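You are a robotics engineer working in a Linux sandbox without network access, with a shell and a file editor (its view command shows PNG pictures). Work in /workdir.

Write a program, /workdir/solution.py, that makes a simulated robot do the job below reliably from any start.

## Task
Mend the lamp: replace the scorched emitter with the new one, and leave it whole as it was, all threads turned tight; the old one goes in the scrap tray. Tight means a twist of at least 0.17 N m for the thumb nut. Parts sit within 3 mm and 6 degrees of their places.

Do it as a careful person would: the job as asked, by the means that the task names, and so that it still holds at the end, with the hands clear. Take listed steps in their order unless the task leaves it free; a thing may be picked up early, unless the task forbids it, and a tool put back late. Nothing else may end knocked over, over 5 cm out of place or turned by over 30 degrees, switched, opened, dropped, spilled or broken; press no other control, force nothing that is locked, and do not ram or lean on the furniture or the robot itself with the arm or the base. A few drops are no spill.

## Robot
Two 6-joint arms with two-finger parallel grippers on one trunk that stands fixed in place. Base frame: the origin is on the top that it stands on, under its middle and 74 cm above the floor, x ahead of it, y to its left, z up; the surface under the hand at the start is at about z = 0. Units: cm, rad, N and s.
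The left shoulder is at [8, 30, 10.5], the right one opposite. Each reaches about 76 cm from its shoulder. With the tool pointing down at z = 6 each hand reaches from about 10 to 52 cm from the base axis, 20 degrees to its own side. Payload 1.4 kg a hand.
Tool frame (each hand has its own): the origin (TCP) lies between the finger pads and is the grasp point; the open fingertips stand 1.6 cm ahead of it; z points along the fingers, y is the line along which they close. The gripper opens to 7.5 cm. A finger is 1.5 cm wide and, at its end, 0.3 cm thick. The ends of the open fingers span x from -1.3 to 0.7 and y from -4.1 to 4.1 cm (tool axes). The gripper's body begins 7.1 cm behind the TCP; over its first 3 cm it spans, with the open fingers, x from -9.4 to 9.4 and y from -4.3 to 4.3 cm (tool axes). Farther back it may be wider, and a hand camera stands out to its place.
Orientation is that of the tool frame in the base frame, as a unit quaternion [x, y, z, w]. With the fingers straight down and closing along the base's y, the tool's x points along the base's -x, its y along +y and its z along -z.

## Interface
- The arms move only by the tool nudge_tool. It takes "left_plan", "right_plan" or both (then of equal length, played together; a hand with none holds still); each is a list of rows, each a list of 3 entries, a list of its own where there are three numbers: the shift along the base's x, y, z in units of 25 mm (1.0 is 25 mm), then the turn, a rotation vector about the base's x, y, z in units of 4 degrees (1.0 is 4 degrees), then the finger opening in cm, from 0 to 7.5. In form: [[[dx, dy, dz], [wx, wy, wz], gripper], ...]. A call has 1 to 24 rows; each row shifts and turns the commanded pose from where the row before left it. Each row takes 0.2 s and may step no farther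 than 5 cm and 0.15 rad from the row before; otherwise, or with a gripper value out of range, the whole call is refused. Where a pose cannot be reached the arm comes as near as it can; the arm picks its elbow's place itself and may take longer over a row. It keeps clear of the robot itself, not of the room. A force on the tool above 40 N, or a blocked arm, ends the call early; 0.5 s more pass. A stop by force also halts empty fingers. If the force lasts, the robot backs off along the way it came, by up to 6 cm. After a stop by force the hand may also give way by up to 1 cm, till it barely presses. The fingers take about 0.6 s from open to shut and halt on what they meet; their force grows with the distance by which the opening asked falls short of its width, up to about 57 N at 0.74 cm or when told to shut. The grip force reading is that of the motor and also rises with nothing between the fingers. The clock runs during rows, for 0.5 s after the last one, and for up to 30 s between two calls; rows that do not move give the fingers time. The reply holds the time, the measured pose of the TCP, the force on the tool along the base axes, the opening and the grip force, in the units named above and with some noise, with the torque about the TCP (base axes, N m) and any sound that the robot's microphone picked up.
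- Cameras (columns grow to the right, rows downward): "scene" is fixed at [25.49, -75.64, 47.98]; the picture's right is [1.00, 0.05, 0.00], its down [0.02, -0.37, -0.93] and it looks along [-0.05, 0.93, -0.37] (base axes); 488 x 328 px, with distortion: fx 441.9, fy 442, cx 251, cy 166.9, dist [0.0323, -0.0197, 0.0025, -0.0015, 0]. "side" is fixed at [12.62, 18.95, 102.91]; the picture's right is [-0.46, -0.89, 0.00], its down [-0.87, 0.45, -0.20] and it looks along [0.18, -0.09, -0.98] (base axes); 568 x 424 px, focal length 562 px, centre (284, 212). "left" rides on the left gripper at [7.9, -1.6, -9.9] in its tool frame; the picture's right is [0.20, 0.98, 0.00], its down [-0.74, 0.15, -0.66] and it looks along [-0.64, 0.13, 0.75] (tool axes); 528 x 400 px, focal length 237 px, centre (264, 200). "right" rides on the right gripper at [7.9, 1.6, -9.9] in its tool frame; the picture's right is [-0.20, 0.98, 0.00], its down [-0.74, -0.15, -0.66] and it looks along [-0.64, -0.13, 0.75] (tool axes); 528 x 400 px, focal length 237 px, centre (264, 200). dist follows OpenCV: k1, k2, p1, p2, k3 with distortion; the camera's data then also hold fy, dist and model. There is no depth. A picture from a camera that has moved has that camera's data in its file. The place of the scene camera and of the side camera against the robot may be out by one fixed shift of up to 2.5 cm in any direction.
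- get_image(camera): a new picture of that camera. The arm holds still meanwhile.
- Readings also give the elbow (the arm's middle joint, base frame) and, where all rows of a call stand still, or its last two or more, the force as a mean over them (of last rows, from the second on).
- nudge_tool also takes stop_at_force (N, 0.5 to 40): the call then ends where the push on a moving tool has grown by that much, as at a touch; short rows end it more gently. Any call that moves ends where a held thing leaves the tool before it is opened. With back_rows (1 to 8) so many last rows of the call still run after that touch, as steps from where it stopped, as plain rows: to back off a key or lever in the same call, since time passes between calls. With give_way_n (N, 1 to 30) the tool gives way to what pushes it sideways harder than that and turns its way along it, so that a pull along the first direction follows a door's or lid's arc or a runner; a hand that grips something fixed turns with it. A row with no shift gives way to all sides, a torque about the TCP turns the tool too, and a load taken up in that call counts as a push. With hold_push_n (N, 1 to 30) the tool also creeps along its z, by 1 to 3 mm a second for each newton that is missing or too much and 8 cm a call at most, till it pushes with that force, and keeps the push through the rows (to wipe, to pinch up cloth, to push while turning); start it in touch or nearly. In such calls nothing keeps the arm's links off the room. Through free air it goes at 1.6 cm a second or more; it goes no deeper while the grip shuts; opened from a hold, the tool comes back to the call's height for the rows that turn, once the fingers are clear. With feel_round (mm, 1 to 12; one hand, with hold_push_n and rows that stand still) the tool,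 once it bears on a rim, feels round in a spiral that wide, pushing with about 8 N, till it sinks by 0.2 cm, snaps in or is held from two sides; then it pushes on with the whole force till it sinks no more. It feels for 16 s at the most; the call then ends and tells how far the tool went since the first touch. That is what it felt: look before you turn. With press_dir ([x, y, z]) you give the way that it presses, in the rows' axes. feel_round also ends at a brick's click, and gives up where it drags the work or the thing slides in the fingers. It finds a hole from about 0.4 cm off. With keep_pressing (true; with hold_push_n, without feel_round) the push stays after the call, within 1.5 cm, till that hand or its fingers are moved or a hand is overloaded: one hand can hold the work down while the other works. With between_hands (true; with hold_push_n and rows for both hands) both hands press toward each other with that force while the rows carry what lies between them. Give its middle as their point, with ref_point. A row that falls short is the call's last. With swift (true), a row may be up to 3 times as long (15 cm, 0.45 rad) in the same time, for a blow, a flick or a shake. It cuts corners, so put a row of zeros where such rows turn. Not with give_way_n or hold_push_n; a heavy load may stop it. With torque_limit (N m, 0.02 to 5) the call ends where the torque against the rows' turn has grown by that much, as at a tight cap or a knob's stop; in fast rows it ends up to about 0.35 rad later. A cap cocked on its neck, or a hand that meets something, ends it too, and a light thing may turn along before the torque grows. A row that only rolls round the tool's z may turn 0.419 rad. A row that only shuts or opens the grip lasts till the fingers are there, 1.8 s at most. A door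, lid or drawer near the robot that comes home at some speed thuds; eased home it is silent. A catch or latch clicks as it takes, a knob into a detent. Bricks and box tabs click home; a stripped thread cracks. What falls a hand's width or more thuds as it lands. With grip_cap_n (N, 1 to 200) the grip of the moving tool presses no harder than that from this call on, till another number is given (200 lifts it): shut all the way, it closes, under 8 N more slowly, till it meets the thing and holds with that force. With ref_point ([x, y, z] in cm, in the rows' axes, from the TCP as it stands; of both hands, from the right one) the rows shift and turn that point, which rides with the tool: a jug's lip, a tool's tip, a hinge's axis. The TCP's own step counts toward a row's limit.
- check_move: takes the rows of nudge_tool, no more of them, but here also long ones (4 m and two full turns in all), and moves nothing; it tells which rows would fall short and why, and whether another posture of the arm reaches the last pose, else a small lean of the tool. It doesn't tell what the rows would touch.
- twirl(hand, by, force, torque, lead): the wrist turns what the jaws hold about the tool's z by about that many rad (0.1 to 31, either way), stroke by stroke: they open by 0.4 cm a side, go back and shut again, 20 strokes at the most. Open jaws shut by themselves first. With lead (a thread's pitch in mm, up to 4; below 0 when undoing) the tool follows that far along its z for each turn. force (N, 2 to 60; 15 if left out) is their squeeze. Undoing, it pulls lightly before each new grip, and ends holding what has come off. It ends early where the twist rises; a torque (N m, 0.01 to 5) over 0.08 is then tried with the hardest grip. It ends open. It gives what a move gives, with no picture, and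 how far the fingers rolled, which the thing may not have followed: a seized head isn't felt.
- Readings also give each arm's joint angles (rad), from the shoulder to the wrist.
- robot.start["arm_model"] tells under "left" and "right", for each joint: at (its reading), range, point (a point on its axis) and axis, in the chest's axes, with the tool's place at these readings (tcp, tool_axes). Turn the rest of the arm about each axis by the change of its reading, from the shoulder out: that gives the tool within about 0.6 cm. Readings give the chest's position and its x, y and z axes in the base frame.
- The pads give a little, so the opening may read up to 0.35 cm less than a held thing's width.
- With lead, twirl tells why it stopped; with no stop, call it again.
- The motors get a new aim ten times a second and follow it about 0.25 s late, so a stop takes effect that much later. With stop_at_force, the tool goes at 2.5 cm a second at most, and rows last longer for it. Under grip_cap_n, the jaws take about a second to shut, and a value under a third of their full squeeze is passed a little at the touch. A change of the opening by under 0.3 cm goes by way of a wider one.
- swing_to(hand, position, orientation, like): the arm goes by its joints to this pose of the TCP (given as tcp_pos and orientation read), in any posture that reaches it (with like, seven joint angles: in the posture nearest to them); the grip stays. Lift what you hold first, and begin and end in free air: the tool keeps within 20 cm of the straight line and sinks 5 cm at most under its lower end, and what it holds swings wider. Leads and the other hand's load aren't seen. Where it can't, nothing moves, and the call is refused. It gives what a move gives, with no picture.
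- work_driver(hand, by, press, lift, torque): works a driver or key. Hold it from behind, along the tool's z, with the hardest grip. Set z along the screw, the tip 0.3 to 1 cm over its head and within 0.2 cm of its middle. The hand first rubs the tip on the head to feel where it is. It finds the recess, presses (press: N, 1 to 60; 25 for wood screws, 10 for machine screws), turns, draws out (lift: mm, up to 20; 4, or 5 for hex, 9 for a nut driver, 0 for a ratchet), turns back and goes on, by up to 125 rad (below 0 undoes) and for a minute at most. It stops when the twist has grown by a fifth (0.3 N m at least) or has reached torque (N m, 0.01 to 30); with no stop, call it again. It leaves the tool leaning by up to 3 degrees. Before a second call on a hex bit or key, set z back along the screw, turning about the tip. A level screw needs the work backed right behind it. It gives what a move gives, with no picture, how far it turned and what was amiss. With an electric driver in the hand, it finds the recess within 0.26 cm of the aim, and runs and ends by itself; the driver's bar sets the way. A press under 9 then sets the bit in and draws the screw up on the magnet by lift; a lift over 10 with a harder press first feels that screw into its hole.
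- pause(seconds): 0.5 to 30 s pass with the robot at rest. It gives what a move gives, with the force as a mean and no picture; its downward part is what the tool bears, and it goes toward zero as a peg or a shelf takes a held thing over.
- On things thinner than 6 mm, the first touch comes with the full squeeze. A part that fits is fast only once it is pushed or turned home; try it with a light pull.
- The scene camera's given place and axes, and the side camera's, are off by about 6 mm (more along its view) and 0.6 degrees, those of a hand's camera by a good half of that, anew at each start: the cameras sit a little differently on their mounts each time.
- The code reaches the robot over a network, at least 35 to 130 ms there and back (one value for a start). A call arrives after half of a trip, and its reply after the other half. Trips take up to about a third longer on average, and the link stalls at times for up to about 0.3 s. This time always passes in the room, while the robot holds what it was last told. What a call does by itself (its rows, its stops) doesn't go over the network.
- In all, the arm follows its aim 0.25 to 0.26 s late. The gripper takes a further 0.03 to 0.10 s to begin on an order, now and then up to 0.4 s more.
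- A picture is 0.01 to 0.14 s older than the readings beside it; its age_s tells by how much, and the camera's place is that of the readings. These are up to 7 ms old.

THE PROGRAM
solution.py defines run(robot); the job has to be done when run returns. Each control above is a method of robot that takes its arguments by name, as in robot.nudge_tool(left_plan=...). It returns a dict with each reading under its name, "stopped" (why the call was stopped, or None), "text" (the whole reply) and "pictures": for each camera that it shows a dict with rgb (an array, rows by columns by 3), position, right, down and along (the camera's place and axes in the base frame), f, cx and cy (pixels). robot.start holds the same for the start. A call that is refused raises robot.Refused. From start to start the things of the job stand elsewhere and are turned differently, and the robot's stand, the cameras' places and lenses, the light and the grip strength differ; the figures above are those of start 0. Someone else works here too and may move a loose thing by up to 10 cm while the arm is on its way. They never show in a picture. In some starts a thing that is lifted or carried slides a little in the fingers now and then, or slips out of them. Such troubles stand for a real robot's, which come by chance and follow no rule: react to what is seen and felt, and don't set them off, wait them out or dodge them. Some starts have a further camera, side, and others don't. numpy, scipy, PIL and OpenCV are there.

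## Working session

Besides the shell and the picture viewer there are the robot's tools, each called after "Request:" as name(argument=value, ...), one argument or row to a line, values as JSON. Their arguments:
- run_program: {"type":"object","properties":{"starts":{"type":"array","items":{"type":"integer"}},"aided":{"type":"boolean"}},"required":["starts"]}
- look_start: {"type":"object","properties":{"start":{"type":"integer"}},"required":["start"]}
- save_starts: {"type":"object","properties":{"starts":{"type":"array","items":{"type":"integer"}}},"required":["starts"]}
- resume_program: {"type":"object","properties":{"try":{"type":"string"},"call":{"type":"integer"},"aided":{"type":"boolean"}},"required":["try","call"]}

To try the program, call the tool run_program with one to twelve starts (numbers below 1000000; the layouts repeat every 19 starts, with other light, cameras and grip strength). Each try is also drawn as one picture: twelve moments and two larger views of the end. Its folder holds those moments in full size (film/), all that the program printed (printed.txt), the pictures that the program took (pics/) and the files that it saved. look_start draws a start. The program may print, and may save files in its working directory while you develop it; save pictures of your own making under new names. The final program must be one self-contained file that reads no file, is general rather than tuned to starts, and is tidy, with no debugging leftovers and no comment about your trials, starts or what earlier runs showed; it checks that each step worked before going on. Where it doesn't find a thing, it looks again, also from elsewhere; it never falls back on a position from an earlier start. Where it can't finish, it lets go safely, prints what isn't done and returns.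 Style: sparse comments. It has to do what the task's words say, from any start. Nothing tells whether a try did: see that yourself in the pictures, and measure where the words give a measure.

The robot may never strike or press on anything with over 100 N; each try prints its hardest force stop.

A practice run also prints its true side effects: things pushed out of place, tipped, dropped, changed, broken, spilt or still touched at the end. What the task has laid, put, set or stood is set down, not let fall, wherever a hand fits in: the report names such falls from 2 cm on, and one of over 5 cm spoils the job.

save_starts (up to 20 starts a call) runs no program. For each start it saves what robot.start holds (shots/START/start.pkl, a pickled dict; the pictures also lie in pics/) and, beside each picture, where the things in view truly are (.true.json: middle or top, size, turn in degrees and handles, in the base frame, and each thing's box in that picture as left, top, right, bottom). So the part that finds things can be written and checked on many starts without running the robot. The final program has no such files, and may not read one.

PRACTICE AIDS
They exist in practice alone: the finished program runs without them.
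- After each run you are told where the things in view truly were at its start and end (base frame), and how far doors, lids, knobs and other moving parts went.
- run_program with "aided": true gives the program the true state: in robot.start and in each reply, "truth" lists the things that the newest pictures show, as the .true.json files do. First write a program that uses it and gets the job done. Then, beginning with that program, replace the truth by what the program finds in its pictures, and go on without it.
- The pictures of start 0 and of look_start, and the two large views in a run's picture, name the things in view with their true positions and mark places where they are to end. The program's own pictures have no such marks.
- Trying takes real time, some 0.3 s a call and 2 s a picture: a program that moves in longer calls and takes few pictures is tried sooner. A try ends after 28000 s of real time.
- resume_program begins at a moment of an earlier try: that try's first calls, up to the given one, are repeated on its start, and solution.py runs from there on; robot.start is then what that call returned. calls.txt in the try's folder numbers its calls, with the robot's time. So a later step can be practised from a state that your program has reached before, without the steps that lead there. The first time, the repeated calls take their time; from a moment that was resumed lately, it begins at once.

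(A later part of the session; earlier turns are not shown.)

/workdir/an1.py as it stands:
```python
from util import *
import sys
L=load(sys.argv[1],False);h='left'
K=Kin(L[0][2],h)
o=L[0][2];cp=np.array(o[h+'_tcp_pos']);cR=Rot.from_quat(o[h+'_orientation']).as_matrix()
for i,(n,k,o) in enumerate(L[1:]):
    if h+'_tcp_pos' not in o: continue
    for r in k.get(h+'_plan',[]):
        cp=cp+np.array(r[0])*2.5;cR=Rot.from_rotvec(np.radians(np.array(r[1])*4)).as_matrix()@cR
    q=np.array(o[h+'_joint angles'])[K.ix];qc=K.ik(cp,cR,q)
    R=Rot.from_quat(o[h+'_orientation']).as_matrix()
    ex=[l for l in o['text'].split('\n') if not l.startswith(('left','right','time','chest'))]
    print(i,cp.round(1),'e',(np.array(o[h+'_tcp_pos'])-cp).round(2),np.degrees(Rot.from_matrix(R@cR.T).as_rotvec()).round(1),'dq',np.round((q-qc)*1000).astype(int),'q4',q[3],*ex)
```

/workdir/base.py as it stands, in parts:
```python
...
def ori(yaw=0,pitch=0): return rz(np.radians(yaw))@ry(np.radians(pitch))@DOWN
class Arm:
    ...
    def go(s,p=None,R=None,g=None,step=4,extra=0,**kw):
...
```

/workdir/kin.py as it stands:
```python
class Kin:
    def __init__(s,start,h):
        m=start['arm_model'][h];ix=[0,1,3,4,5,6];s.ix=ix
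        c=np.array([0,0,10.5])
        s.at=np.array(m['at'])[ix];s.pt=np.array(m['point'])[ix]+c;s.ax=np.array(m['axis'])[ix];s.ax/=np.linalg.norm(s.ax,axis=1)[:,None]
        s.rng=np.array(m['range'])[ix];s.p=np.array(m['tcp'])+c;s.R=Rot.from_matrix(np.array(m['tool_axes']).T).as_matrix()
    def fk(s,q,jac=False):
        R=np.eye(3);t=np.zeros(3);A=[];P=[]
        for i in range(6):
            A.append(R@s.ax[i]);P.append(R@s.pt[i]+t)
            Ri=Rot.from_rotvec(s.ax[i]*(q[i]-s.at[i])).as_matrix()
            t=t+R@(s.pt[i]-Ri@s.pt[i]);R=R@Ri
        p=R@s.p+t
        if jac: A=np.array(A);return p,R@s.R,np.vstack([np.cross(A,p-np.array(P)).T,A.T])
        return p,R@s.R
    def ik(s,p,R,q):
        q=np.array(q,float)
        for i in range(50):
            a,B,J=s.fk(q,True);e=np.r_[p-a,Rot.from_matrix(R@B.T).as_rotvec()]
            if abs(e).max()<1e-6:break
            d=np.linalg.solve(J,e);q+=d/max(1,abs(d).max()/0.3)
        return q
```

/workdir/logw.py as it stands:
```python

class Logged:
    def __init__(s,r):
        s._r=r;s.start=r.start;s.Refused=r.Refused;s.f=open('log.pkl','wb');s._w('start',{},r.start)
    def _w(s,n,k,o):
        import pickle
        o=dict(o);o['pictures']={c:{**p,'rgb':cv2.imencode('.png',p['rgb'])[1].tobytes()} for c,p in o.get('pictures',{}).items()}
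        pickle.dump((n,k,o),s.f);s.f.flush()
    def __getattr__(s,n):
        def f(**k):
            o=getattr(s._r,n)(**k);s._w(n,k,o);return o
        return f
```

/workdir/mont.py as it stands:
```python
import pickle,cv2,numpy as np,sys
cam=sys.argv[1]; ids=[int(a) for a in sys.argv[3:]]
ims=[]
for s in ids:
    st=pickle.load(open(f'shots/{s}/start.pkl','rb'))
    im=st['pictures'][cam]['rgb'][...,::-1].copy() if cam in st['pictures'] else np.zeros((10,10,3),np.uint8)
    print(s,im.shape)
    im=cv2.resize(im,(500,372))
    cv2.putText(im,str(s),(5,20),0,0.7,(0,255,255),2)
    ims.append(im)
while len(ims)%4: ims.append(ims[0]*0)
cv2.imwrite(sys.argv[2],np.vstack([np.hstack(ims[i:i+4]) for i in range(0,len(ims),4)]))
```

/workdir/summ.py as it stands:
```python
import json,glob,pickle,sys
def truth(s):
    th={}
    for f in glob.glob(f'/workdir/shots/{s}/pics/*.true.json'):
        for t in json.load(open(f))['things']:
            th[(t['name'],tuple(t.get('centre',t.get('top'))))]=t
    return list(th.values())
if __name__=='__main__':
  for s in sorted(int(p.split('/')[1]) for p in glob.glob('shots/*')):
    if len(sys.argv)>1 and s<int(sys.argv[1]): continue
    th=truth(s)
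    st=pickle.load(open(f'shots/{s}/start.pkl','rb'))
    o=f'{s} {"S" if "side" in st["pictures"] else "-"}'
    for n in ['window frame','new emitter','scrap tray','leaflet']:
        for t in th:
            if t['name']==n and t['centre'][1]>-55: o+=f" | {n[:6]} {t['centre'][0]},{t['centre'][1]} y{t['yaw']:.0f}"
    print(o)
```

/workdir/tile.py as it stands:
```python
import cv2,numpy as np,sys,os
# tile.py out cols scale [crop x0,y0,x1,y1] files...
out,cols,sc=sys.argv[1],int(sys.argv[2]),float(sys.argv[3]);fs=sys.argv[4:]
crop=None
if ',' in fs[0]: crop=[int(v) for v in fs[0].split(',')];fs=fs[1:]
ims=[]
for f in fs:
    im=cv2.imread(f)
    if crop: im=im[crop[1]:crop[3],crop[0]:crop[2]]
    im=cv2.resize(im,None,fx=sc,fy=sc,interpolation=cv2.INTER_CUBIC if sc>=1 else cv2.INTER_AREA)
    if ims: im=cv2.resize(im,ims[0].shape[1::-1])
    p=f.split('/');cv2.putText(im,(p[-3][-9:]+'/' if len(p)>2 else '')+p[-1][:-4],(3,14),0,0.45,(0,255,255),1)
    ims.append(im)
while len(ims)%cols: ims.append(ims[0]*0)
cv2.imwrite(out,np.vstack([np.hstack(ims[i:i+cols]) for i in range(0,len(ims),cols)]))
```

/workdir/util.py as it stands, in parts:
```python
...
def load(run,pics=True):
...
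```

```bash
cd /workdir; python3 -c "import matplotlib; print(matplotlib.__version__)"; pip list 2>/dev/null | head -30; python3 an1.py 4 | sed 's/.*dq//' | awk '{printf "%d %s\n", NR-1, $0}' | cut -d q -f1 | pr -3 -t -w 150
```

```text
0  [ -6	 17 -15	 31 -18 -35]			  39  [ 0 11 -2 -3  1 -6]			    77	[  1 -17 -12  -8 -10   6]
1  [ -7	 14 -12	 10 -18 -14]			  40  [ -3   9	 1  -8	-4 -10]			    78	[  1 -17 -12  -8 -10   6]
2  [ -8	 11  -9	  5 -18 -15]			  41  [ -2   6	 4 -12	-7 -11]			    79	[-10  22 -15  26 -17 -20]
3  [ -6	  8  -6	  3 -11	 -7]			  42  [ -5   3	 6 -11 -12 -14]			    80	[ -9  17 -15  14 -17 -10]
4  [ -9	  5  -3	 -2 -15 -10]			  43  [ -8   0	 9 -12 -10 -13]			    81	[ -9  17 -15  14 -17 -10]
5  [ -7	  2   0	 -4 -13 -11]			  44  [-11  -3	12 -17 -15 -16]			    82	[  6 -19  21  14   2 -12]
6  [ -8	 -1   3	 -9 -15 -10]			  45  [ -9  -6	15 -17 -14 -12]			    83	[  6 -15  19  12   2  -8]
7  [ -9	 -4   6 -13 -14 -11]			  46  [ -7  -9	18 -14 -12 -11]			    84	[  6 -15  18  12   2  -8]
8  [ -7	 -7   9 -12 -14 -14]			  47  [-10 -12	21 -14 -14 -16]			    85	[-12 -13 -10 -15   1 -10]
9  [ -6 -10  11 -10 -14 -12]			  48  [ -6 -15	20 -16 -14  -9]			    86	[-11 -13  -8 -10   1  -8]
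10  [ -9 -13  14 -14 -17 -12]			  49  [ -7 -16	20 -13 -13  -7]			    87	[-11 -13  -8 -10   1  -8]
11  [ -9 -11  15 -12 -18 -16]			  50  [-10 -17	21 -14 -16  -9]			    88	[ -7 -13  21   9  14  13]
12  [ -7 -14  18 -14 -18  -9]			  51  [ -9 -13	19 -13 -15 -14]			    89	[ -5 -11  17   9  14  10]
13  [ -4 -11  15  -9  -9  -5]			  52  [ -9 -16	20 -14 -16 -10]			    90	[ -5 -11  17   9  14  10]
14  [-1 -8 12 -7 -7  0]				  53  [ -7 -12	14 -10 -13  -9]			    91	[  6 -13  -7  20  10   9]
15  [ 0 -5  7 -2 -2  2]				  54  [-10 -15	17 -15 -18 -13]			    92	[  6 -11  -5  12  10   9]
16  [ 3 -2  4  2  2  7]				  55  [ -9 -15	20 -13 -15 -10]			    93	[  6 -11  -5  12  10   9]
17  [3 1 1 6 5 8]				  56  [ -7 -18	21 -17 -17 -12]			    94	[ -2  18  28 -23  22 -12]
18  [ 6	 4 -2 10  9 13]				  57  [ -8 -14	16 -10 -16 -12]			    95	[ -2  13  22 -13  15 -10]
19  [ 9	 7 -3 13 13 15]				  58  [ -8 -17	19 -15 -17 -12]			    96	[ -2  13  22 -13  15 -10]
20  [ 9 10 -8 15 13  9]				  59  [ -7 -11	17 -12 -16 -14]			    97	[  4 -18 -13  24 -21  19]
21  [10 11 -9 15 13 12]				  60  [ -7 -11	14 -10 -14 -11]			    98	[  4 -16 -11  15 -16  10]
22  [ 11  14 -12  17  15  17]			  61  [-4 -8 11 -7 -9 -7]			    99	[  4 -15 -11  15 -16  10]
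23  [ 11  17 -15  17  17  12]			  62  [-1 -5  8 -3 -5 -2]			    100	 [ -9  22  20 -17  20	6]
24  [  7  20 -16  12  14  12]			  63  [ 0 -2  5	 0 -2  2]			    101	 [-7 19 16 -6 13  6]
25  [ 10  23 -16  16  19  16]			  64  [2 1 2 4 2 7]				    102	 [-7 19 16 -6 13  6]
26  [  9  24 -17  14  16  14]			  65  [ 3  4 -1 11  5  9]			    103	 [ -7  15  19  11   6 -17]
27  [ 10  26 -18  18  16   9]			  66  [ 6  7 -4 11  9 13]			    104	 [-7 13 18 11  6 -5]
28  [ 10  27 -18  18  16  14]			  67  [ 9 10 -7 16 13 11]			    105	 [-7 13 18 11  6 -5]
29  [  8  18 -14  16  14   8]			  68  [	 7  13 -10  15	10  11]			    106	 [ 10 -13 -11  23 -15 -14]
30  [ 11  21 -17  17  16  11]			  69  [	 8  16 -13  18	13  13]			    107	 [  9 -13 -11  16 -11 -12]
31  [ 10  24 -18  18  16  15]			  70  [	 9  19 -14  15	12  10]			    108	 [  9 -13  -9  16 -11 -12]
32  [  8  25 -20  19  13   9]			  71  [	 7  21 -15  15	13  10]			    109	 [ -8 -14 -13 -13  -9 -14]
33  [  9  28 -23  22  18  13]			  72  [	 8  24 -18  16	14  14]			    110	 [ -7 -14 -13 -13  -9 -12]
34  [  9  21 -12  12  12  10]			  73  [ -2  27	14  25 -14 -17]			    111	 [ -7 -14 -11 -13  -9 -12]
35  [  8  24 -15  17  17  10]			  74  [ -2  23	14  16 -14 -15]			    112	 [ -5  28 -14 -11  -1	7]
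36  [  8  23 -12  12  14  10]			  75  [ -2  23	14  16 -14 -15]			    113	 [ -5  22 -14  -9  -1	7]
37  [ 5 18 -8  5  8  1]				  76  [ -1 -17 -13 -19 -12  20]			    114	 [ -4  22 -14  -9  -1	7]
38  [ 3 15 -5  1  5 -3]Traceback (most recent call last):
  File "<string>", line 1, in <module>
    import matplotlib; print(matplotlib.__version__)
    ^^^^^^^^^^^^^^^^^
ModuleNotFoundError: No module named 'matplotlib'
```

Request:
save_starts(
  starts=[100,101,102,103,104,105,106,107,108,109,110,111,112,113,114,115,116,117,118,119],
)

```text
shots/100: start.pkl, pics/000_scene.true.json, pics/000_right.true.json, pics/000_left.true.json, pics/000_side.true.json
shots/101: start.pkl, pics/000_scene.true.json, pics/000_right.true.json, pics/000_left.true.json, pics/000_side.true.json
shots/102: start.pkl, pics/000_scene.true.json, pics/000_right.true.json, pics/000_left.true.json, pics/000_side.true.json
shots/103: start.pkl, pics/000_scene.true.json, pics/000_right.true.json, pics/000_left.true.json, pics/000_side.true.json
shots/104: start.pkl, pics/000_scene.true.json, pics/000_right.true.json, pics/000_left.true.json, pics/000_side.true.json
shots/105: start.pkl, pics/000_scene.true.json, pics/000_right.true.json, pics/000_left.true.json, pics/000_side.true.json
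shots/106: start.pkl, pics/000_scene.true.json, pics/000_right.true.json, pics/000_left.true.json, pics/000_side.true.json
shots/107: start.pkl, pics/000_scene.true.json, pics/000_right.true.json, pics/000_left.true.json, pics/000_side.true.json
shots/108: start.pkl, pics/000_scene.true.json, pics/000_right.true.json, pics/000_left.true.json, pics/000_side.true.json
shots/109: start.pkl, pics/000_scene.true.json, pics/000_right.true.json, pics/000_left.true.json, pics/000_side.true.json
shots/110: start.pkl, pics/000_scene.true.json, pics/000_right.true.json, pics/000_left.true.json, pics/000_side.true.json
shots/111: start.pkl, pics/000_scene.true.json, pics/000_right.true.json, pics/000_left.true.json, pics/000_side.true.json
shots/112: start.pkl, pics/000_scene.true.json, pics/000_right.true.json, pics/000_left.true.json, pics/000_side.true.json
shots/113: start.pkl, pics/000_scene.true.json, pics/000_right.true.json, pics/000_left.true.json, pics/000_side.true.json
shots/114: start.pkl, pics/000_scene.true.json, pics/000_right.true.json, pics/000_left.true.json, pics/000_side.true.json
shots/115: start.pkl, pics/000_scene.true.json, pics/000_right.true.json, pics/000_left.true.json, pics/000_side.true.json
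shots/116: start.pkl, pics/000_scene.true.json, pics/000_right.true.json, pics/000_left.true.json, pics/000_side.true.json
shots/117: start.pkl, pics/000_scene.true.json, pics/000_right.true.json, pics/000_left.true.json, pics/000_side.true.json
shots/118: start.pkl, pics/000_scene.true.json, pics/000_right.true.json, pics/000_left.true.json, pics/000_side.true.json
shots/119: start.pkl, pics/000_scene.true.json, pics/000_right.true.json, pics/000_left.true.json, pics/000_side.true.json
```

```bash
cd /workdir; cat > an2.py <<'E'
from util import *
for s in list(range(19))+list(range(100,120)):
    st=pickle.load(open(f'shots/{s}/start.pkl','rb'))
    h='left';p=st['pictures'][h];R=Rot.from_quat(st[h+'_orientation']).as_matrix()
    print(s,'side' in st['pictures'],p['rgb'].shape[:2],p['f'],p['cx'],p['cy'],p.get('dist'),p.get('model'),(R.T@(p['position']-st[h+'_tcp_pos'])).round(1),(R.T@p['along']).round(2),st['pictures']['scene']['rgb'].shape[:2],st['pictures']['scene'].get('model'))
E
python3 an2.py; python3 summ.py 114; python3 mont.py left pics/m_left.png 4 6 8 11 13 14 17 101 103 106 108 109 >/dev/null
```

```text
0 True (400, 528) 236.6 264.0 200.0 None None [  8.   -1.7 -10. ] [-0.64  0.13  0.75] (328, 488) radial
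1 True (400, 528) 236.6 264.0 200.0 None None [  7.8  -1.7 -10. ] [-0.64  0.13  0.75] (328, 488) radial
2 True (400, 528) 236.6 264.0 200.0 None None [  7.9  -1.7 -10. ] [-0.64  0.13  0.75] (328, 488) radial
3 True (400, 528) 236.6 264.0 200.0 None None [  7.8  -1.6 -10. ] [-0.64  0.13  0.76] (328, 488) radial
4 True (400, 528) 236.6 264.0 200.0 None None [  8.   -1.6 -10. ] [-0.64  0.13  0.76] (328, 488) radial
5 True (400, 528) 236.6 264.0 200.0 None None [  7.8  -1.7 -10. ] [-0.64  0.13  0.75] (328, 488) radial
6 True (400, 528) 236.6 264.0 200.0 None None [  7.8  -1.6 -10. ] [-0.64  0.13  0.75] (328, 488) radial
7 True (400, 528) 236.6 264.0 200.0 None None [  7.9  -1.8 -10. ] [-0.64  0.13  0.75] (328, 488) radial
8 True (400, 528) 236.6 264.0 200.0 None None [  7.9  -1.7 -10. ] [-0.64  0.13  0.75] (328, 488) radial
9 True (400, 528) 236.6 264.0 200.0 None None [  7.8  -1.8 -10. ] [-0.64  0.13  0.75] (328, 488) radial
10 True (400, 528) 236.6 264.0 200.0 None None [  7.9  -1.5 -10. ] [-0.64  0.13  0.75] (328, 488) radial
11 True (400, 528) 236.6 264.0 200.0 None None [  8.   -1.5 -10. ] [-0.64  0.13  0.76] (328, 488) radial
12 True (400, 528) 236.6 264.0 200.0 None None [ 8.  -1.7 -9.9] [-0.64  0.13  0.75] (328, 488) radial
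13 True (400, 528) 236.6 264.0 200.0 None None [  7.8  -1.6 -10. ] [-0.64  0.13  0.75] (328, 488) radial
14 True (400, 528) 236.6 264.0 200.0 None None [  7.8  -1.6 -10. ] [-0.64  0.13  0.75] (328, 488) radial
15 True (400, 528) 236.6 264.0 200.0 None None [  7.8  -1.7 -10. ] [-0.64  0.13  0.75] (328, 488) radial
16 True (400, 528) 236.6 264.0 200.0 None None [  8.   -1.7 -10. ] [-0.64  0.13  0.75] (328, 488) radial
17 True (400, 528) 236.6 264.0 200.0 None None [  7.8  -1.6 -10. ] [-0.64  0.13  0.75] (328, 488) radial
18 True (400, 528) 236.6 264.0 200.0 None None [  7.8  -1.7 -10. ] [-0.64  0.13  0.75] (328, 488) radial
100 True (400, 528) 236.6 264.0 200.0 None None [  7.9  -1.5 -10. ] [-0.64  0.13  0.75] (328, 488) radial
101 True (400, 528) 236.6 264.0 200.0 None None [  8.   -1.6 -10. ] [-0.64  0.13  0.75] (328, 488) radial
102 True (400, 528) 236.6 264.0 200.0 None None [  7.9  -1.7 -10. ] [-0.64  0.13  0.76] (328, 488) radial
103 True (400, 528) 236.6 264.0 200.0 None None [  7.9  -1.7 -10. ] [-0.64  0.13  0.75] (328, 488) radial
104 True (400, 528) 236.6 264.0 200.0 None None [  7.8  -1.6 -10. ] [-0.64  0.14  0.75] (328, 488) radial
105 True (400, 528) 236.6 264.0 200.0 None None [  8.   -1.7 -10. ] [-0.64  0.13  0.75] (328, 488) radial
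106 True (400, 528) 236.6 264.0 200.0 None None [  8.   -1.7 -10. ] [-0.64  0.13  0.75] (328, 488) radial
107 True (400, 528) 236.6 264.0 200.0 None None [  7.8  -1.7 -10. ] [-0.65  0.13  0.75] (328, 488) radial
108 True (400, 528) 236.6 264.0 200.0 None None [  8.   -1.6 -10. ] [-0.64  0.13  0.75] (328, 488) radial
109 True (400, 528) 236.6 264.0 200.0 None None [  7.8  -1.6 -10. ] [-0.64  0.13  0.75] (328, 488) radial
110 True (400, 528) 236.6 264.0 200.0 None None [  7.8  -1.7 -10. ] [-0.64  0.13  0.76] (328, 488) radial
111 True (400, 528) 236.6 264.0 200.0 None None [  7.8  -1.7 -10. ] [-0.64  0.13  0.76] (328, 488) radial
112 True (400, 528) 236.6 264.0 200.0 None None [  8.   -1.8 -10. ] [-0.64  0.13  0.75] (328, 488) radial
113 True (400, 528) 236.6 264.0 200.0 None None [ 8.1 -1.7 -9.9] [-0.64  0.13  0.75] (328, 488) radial
114 True (400, 528) 236.6 264.0 200.0 None None [  7.9  -1.7 -10. ] [-0.64  0.13  0.75] (328, 488) radial
115 True (400, 528) 236.6 264.0 200.0 None None [  7.8  -1.7 -10. ] [-0.64  0.13  0.76] (328, 488) radial
116 True (400, 528) 236.6 264.0 200.0 None None [  7.9  -1.7 -10. ] [-0.64  0.13  0.75] (328, 488) radial
117 True (400, 528) 236.6 264.0 200.0 None None [  7.8  -1.6 -10. ] [-0.64  0.13  0.75] (328, 488) radial
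118 True (400, 528) 236.6 264.0 200.0 None None [  7.9  -1.5 -10. ] [-0.64  0.13  0.75] (328, 488) radial
119 True (400, 528) 236.6 264.0 200.0 None None [  7.9  -1.7 -10. ] [-0.64  0.14  0.75] (328, 488) radial
114 S | window 33.8,19.5 y-90 | new em 20.9,11.8 y94 | scrap  34.8,-9.5 y-90 | leafle 62.5,28.1 y-74
115 S | window 33.8,-10.5 y-90 | new em 34.2,-22.4 y10 | scrap  33.6,-35.7 y-64 | leafle 55.6,-2.7 y-73
116 S | window 28.8,-5.5 y-90 | new em 29.1,5.1 y160 | scrap  35.4,-24.6 y-7 | leafle 54.6,6.9 y-79
117 S | window 28.8,-5.5 y-90 | new em 13.8,-13.4 y50 | scrap  36.3,-19.2 y24 | leafle 59.7,-5.3 y-94
118 S | window 33.8,19.5 y-90 | new em 24.4,18.5 y164 | scrap  34.8,-9.5 y-90 | leafle 55.3,33.4 y-99
119 S | window 28.8,-5.5 y-90 | new em 18.1,-2.8 y142 | scrap  32.8,-22.8 y-99 | leafle 57.0,-7.2 y-77
```

View /workdir/pics/m_left.png

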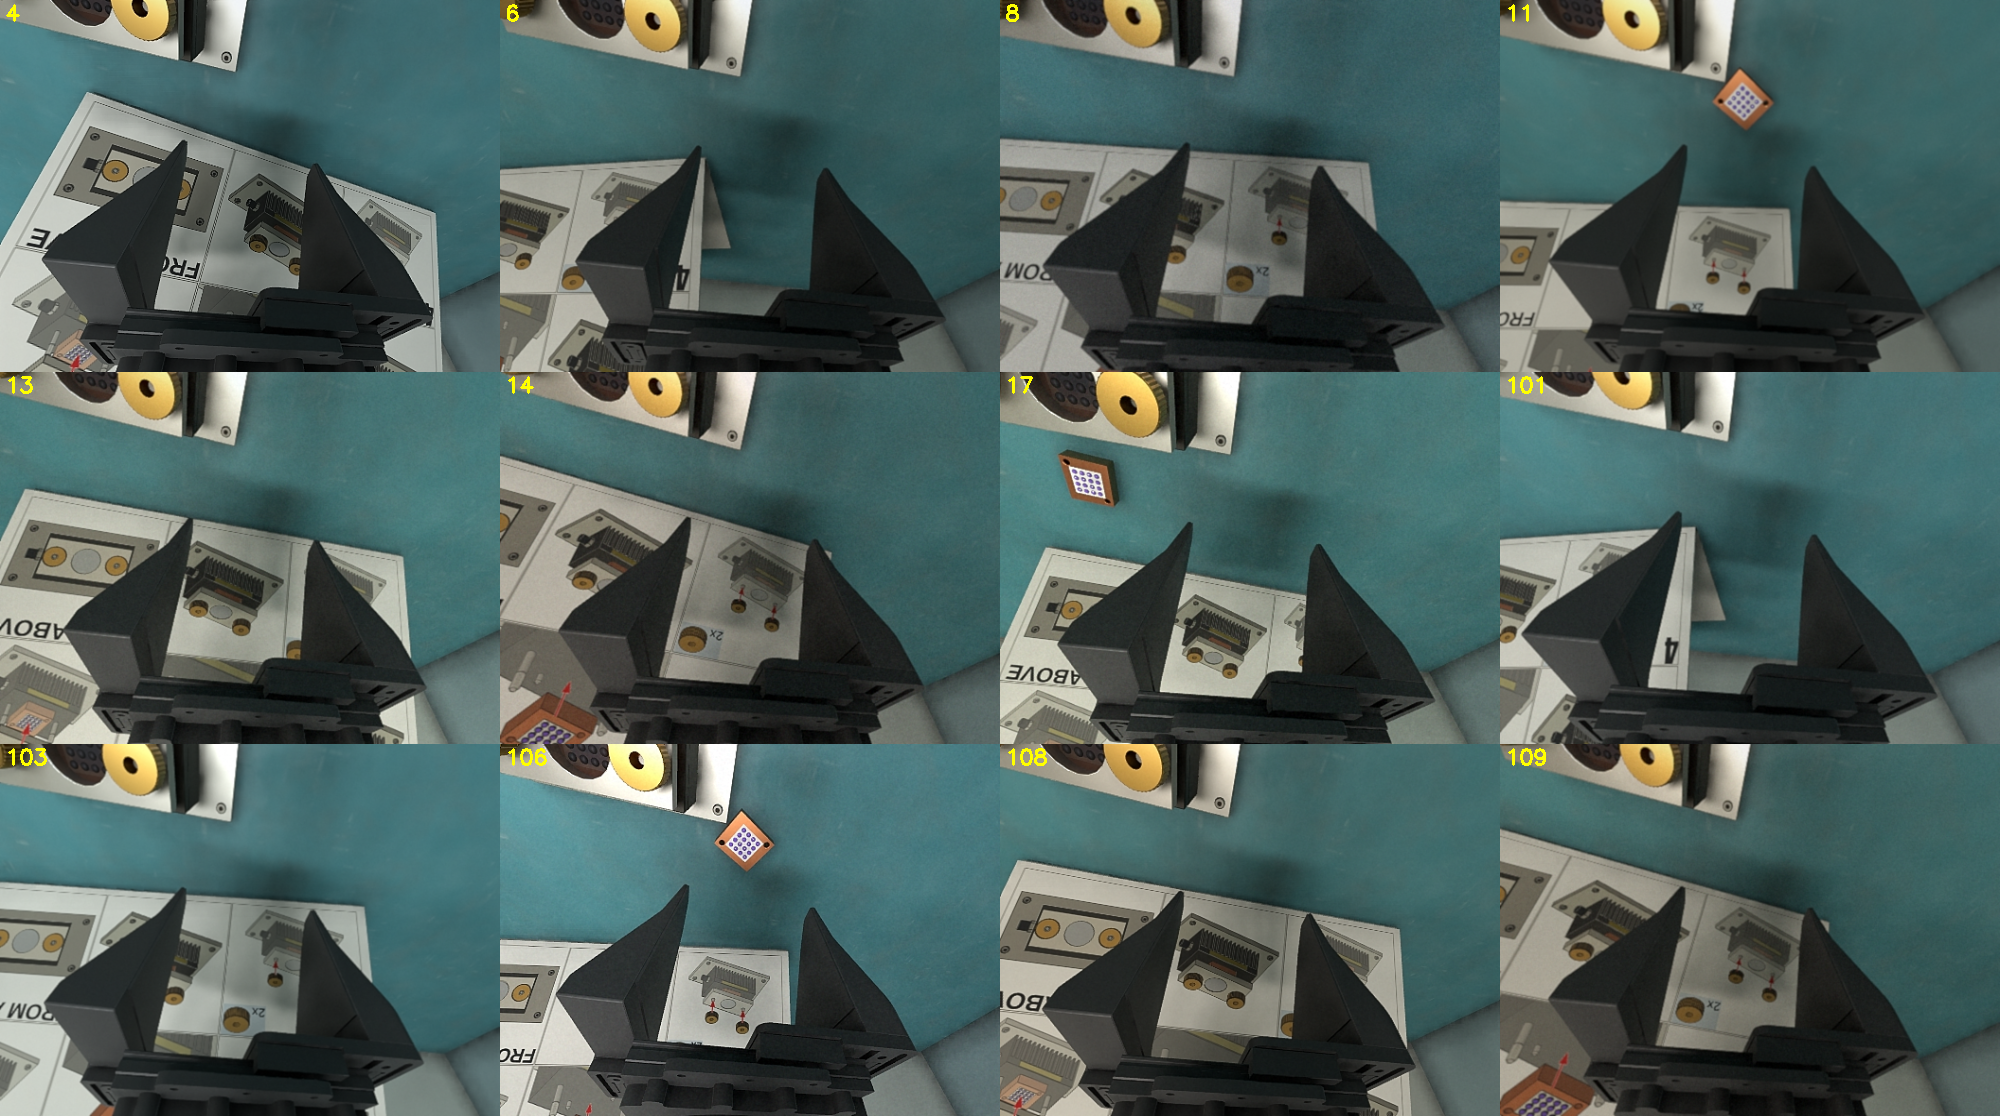

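```bash
cd /workdir; cat > body.py <<'E'
def run(robot):
    robot=Logged(robot)
    a=Arm(robot,'left');a.rep=lambda t:None
    def pic(): robot.get_image(camera='left')
    a.go([28,38,12],ori(20,0))
    for g in (7.5,5,2.4,0):
        a.go(g=g,extra=2);pic()
    a.go(g=7.5)
    a.go([34,28,14],ori(0,0))
    for p,y,t in (([34.5,19.5,14],0,0),([33.8,19.5,11.5],0,0),([28,19.5,12],0,0),([33.8,19.5,13],-45,0),([33.8,19.5,14],-90,0),([33.8,22.9,11.5],-90,0),([33.8,27,12],-90,0),([33.8,19.5,13],-130,0),([33.8,19.5,14],-20,0),([33.8,19.5,13],45,0),([33.8,16,12],80,0),([39,28.8,13],30,0),([39,28.8,7],-20,0),([39,28.8,4],0,0)):
        a.go(p,ori(y,t),extra=2);pic()
E
cat base.py kin.py logw.py body.py > solution.py
```

```text
(no output)
```

Request:
run_program(
  starts=[106],
  aided=true,
)

```text
start 106: the program ran to its end; ended at 41 s after 39 calls; force stops 0; side effects: none; picture: runs/006_start106/film.png
truly, at the start (base frame, cm): new emitter middle [39.0, 28.8, 0.6], turned 58.0 degrees; window frame middle [33.8, 19.5, 6.7], turned -90.0 degrees; thumb nut middle [33.8, 22.9, 7.9], turned -90.0 degrees; thumb nut middle [33.8, 16.1, 7.9], turned -90.0 degrees; scorched emitter middle [33.8, 19.5, 5.6], turned -90.0 degrees; lamp scrap top [34.8, -9.5, 0.4], turned -90.0 degrees; dosing tip middle [40.8, -35.3, 2.6], turned -90.0 degrees; dosing tip middle [40.8, -39.5, 2.6], turned -90.0 degrees; check valve middle [30.8, -34.5, 1.5], turned -90.0 degrees; tip board middle [40.8, -39.5, 0.9], turned -90.0 degrees; check valve middle [31.4, -39.5, 1.5], turned -90.0 degrees; dosing tip middle [40.8, -43.7, 2.6], turned -90.0 degrees; check valve middle [30.8, -44.5, 1.5], turned -90.0 degrees; scrap tray middle [34.8, -9.5,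 1.5], turned -90.0 degrees; leaflet middle [64.6, 17.8, 13.3], turned -82.0 degrees; leaflet middle [62.7, -62.5, 13.3], turned -90.0 degrees
truly, at the end (base frame, cm): new emitter middle [39.0, 28.8, 0.6], turned 58.0 degrees; window frame middle [33.8, 19.5, 6.7], turned -90.0 degrees; thumb nut middle [33.8, 22.9, 7.9], turned -90.0 degrees; thumb nut middle [33.8, 16.1, 7.9], turned -90.0 degrees; scorched emitter middle [33.8, 19.5, 5.6], turned -90.0 degrees; lamp scrap top [34.8, -9.5, 0.4], turned -90.0 degrees; dosing tip middle [40.8, -35.3, 2.6], turned -90.0 degrees; dosing tip middle [40.8, -39.5, 2.6], turned -90.0 degrees; check valve middle [30.8, -34.5, 1.5], turned -90.0 degrees; tip board middle [40.8, -39.5, 0.9], turned -90.0 degrees; check valve middle [31.4, -39.5, 1.5], turned -90.0 degrees; dosing tip middle [40.8, -43.7, 2.6], turned -90.0 degrees; check valve middle [30.8, -44.5, 1.5], turned -90.0 degrees; scrap tray middle [34.8, -9.5, 1.5], turned -90.0 degrees; leaflet middle [64.6, 17.8, 13.3], turned -82.0 degrees; leaflet middle [62.7, -62.5, 13.3], turned -90.0 degrees
```

```bash
cd /workdir; ls runs/005*/pics/*left.png | wc -l; python3 tile.py pics/a.png 4 0.9 $(ls runs/005*/pics/*left.png | sed -n '2p;4,10p;12,19p')
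```

```text
0ls: cannot access 'runs/005*/pics/*left.png': No such file or directory
ls: cannot access 'runs/005*/pics/*left.png': No such file or directory
Traceback (most recent call last):
  File "/workdir/tile.py", line 5, in <module>
    if ',' in fs[0]: crop=[int(v) for v in fs[0].split(',')];fs=fs[1:]
              ~~^^^
IndexError: list index out of range
```

View /workdir/pics/a.png

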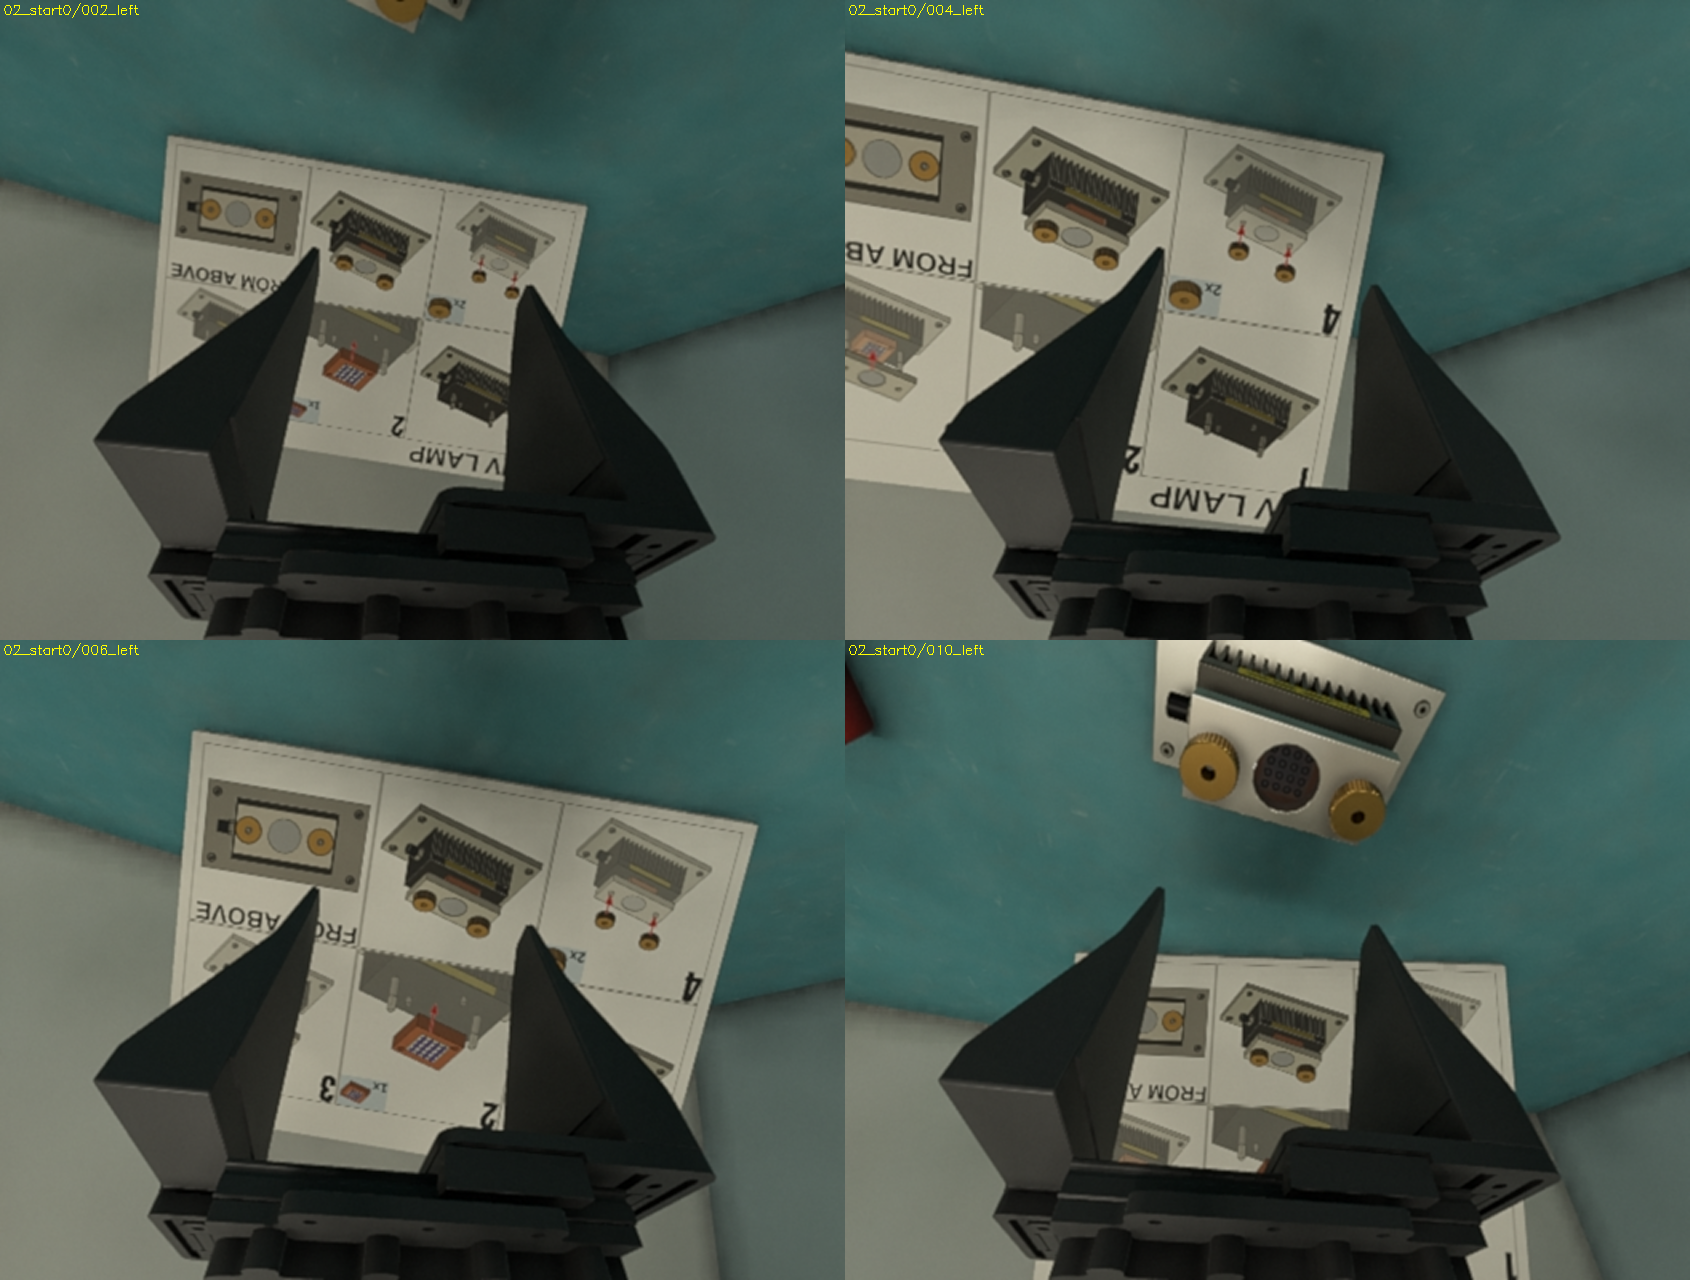

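```bash
cd /workdir; python3 tile.py pics/c.png 4 0.9 0,0,528,330 $(ls runs/006*/pics/*left.png | sed -n '2p;4,10p;12,19p')
```

```text
(no output)
```

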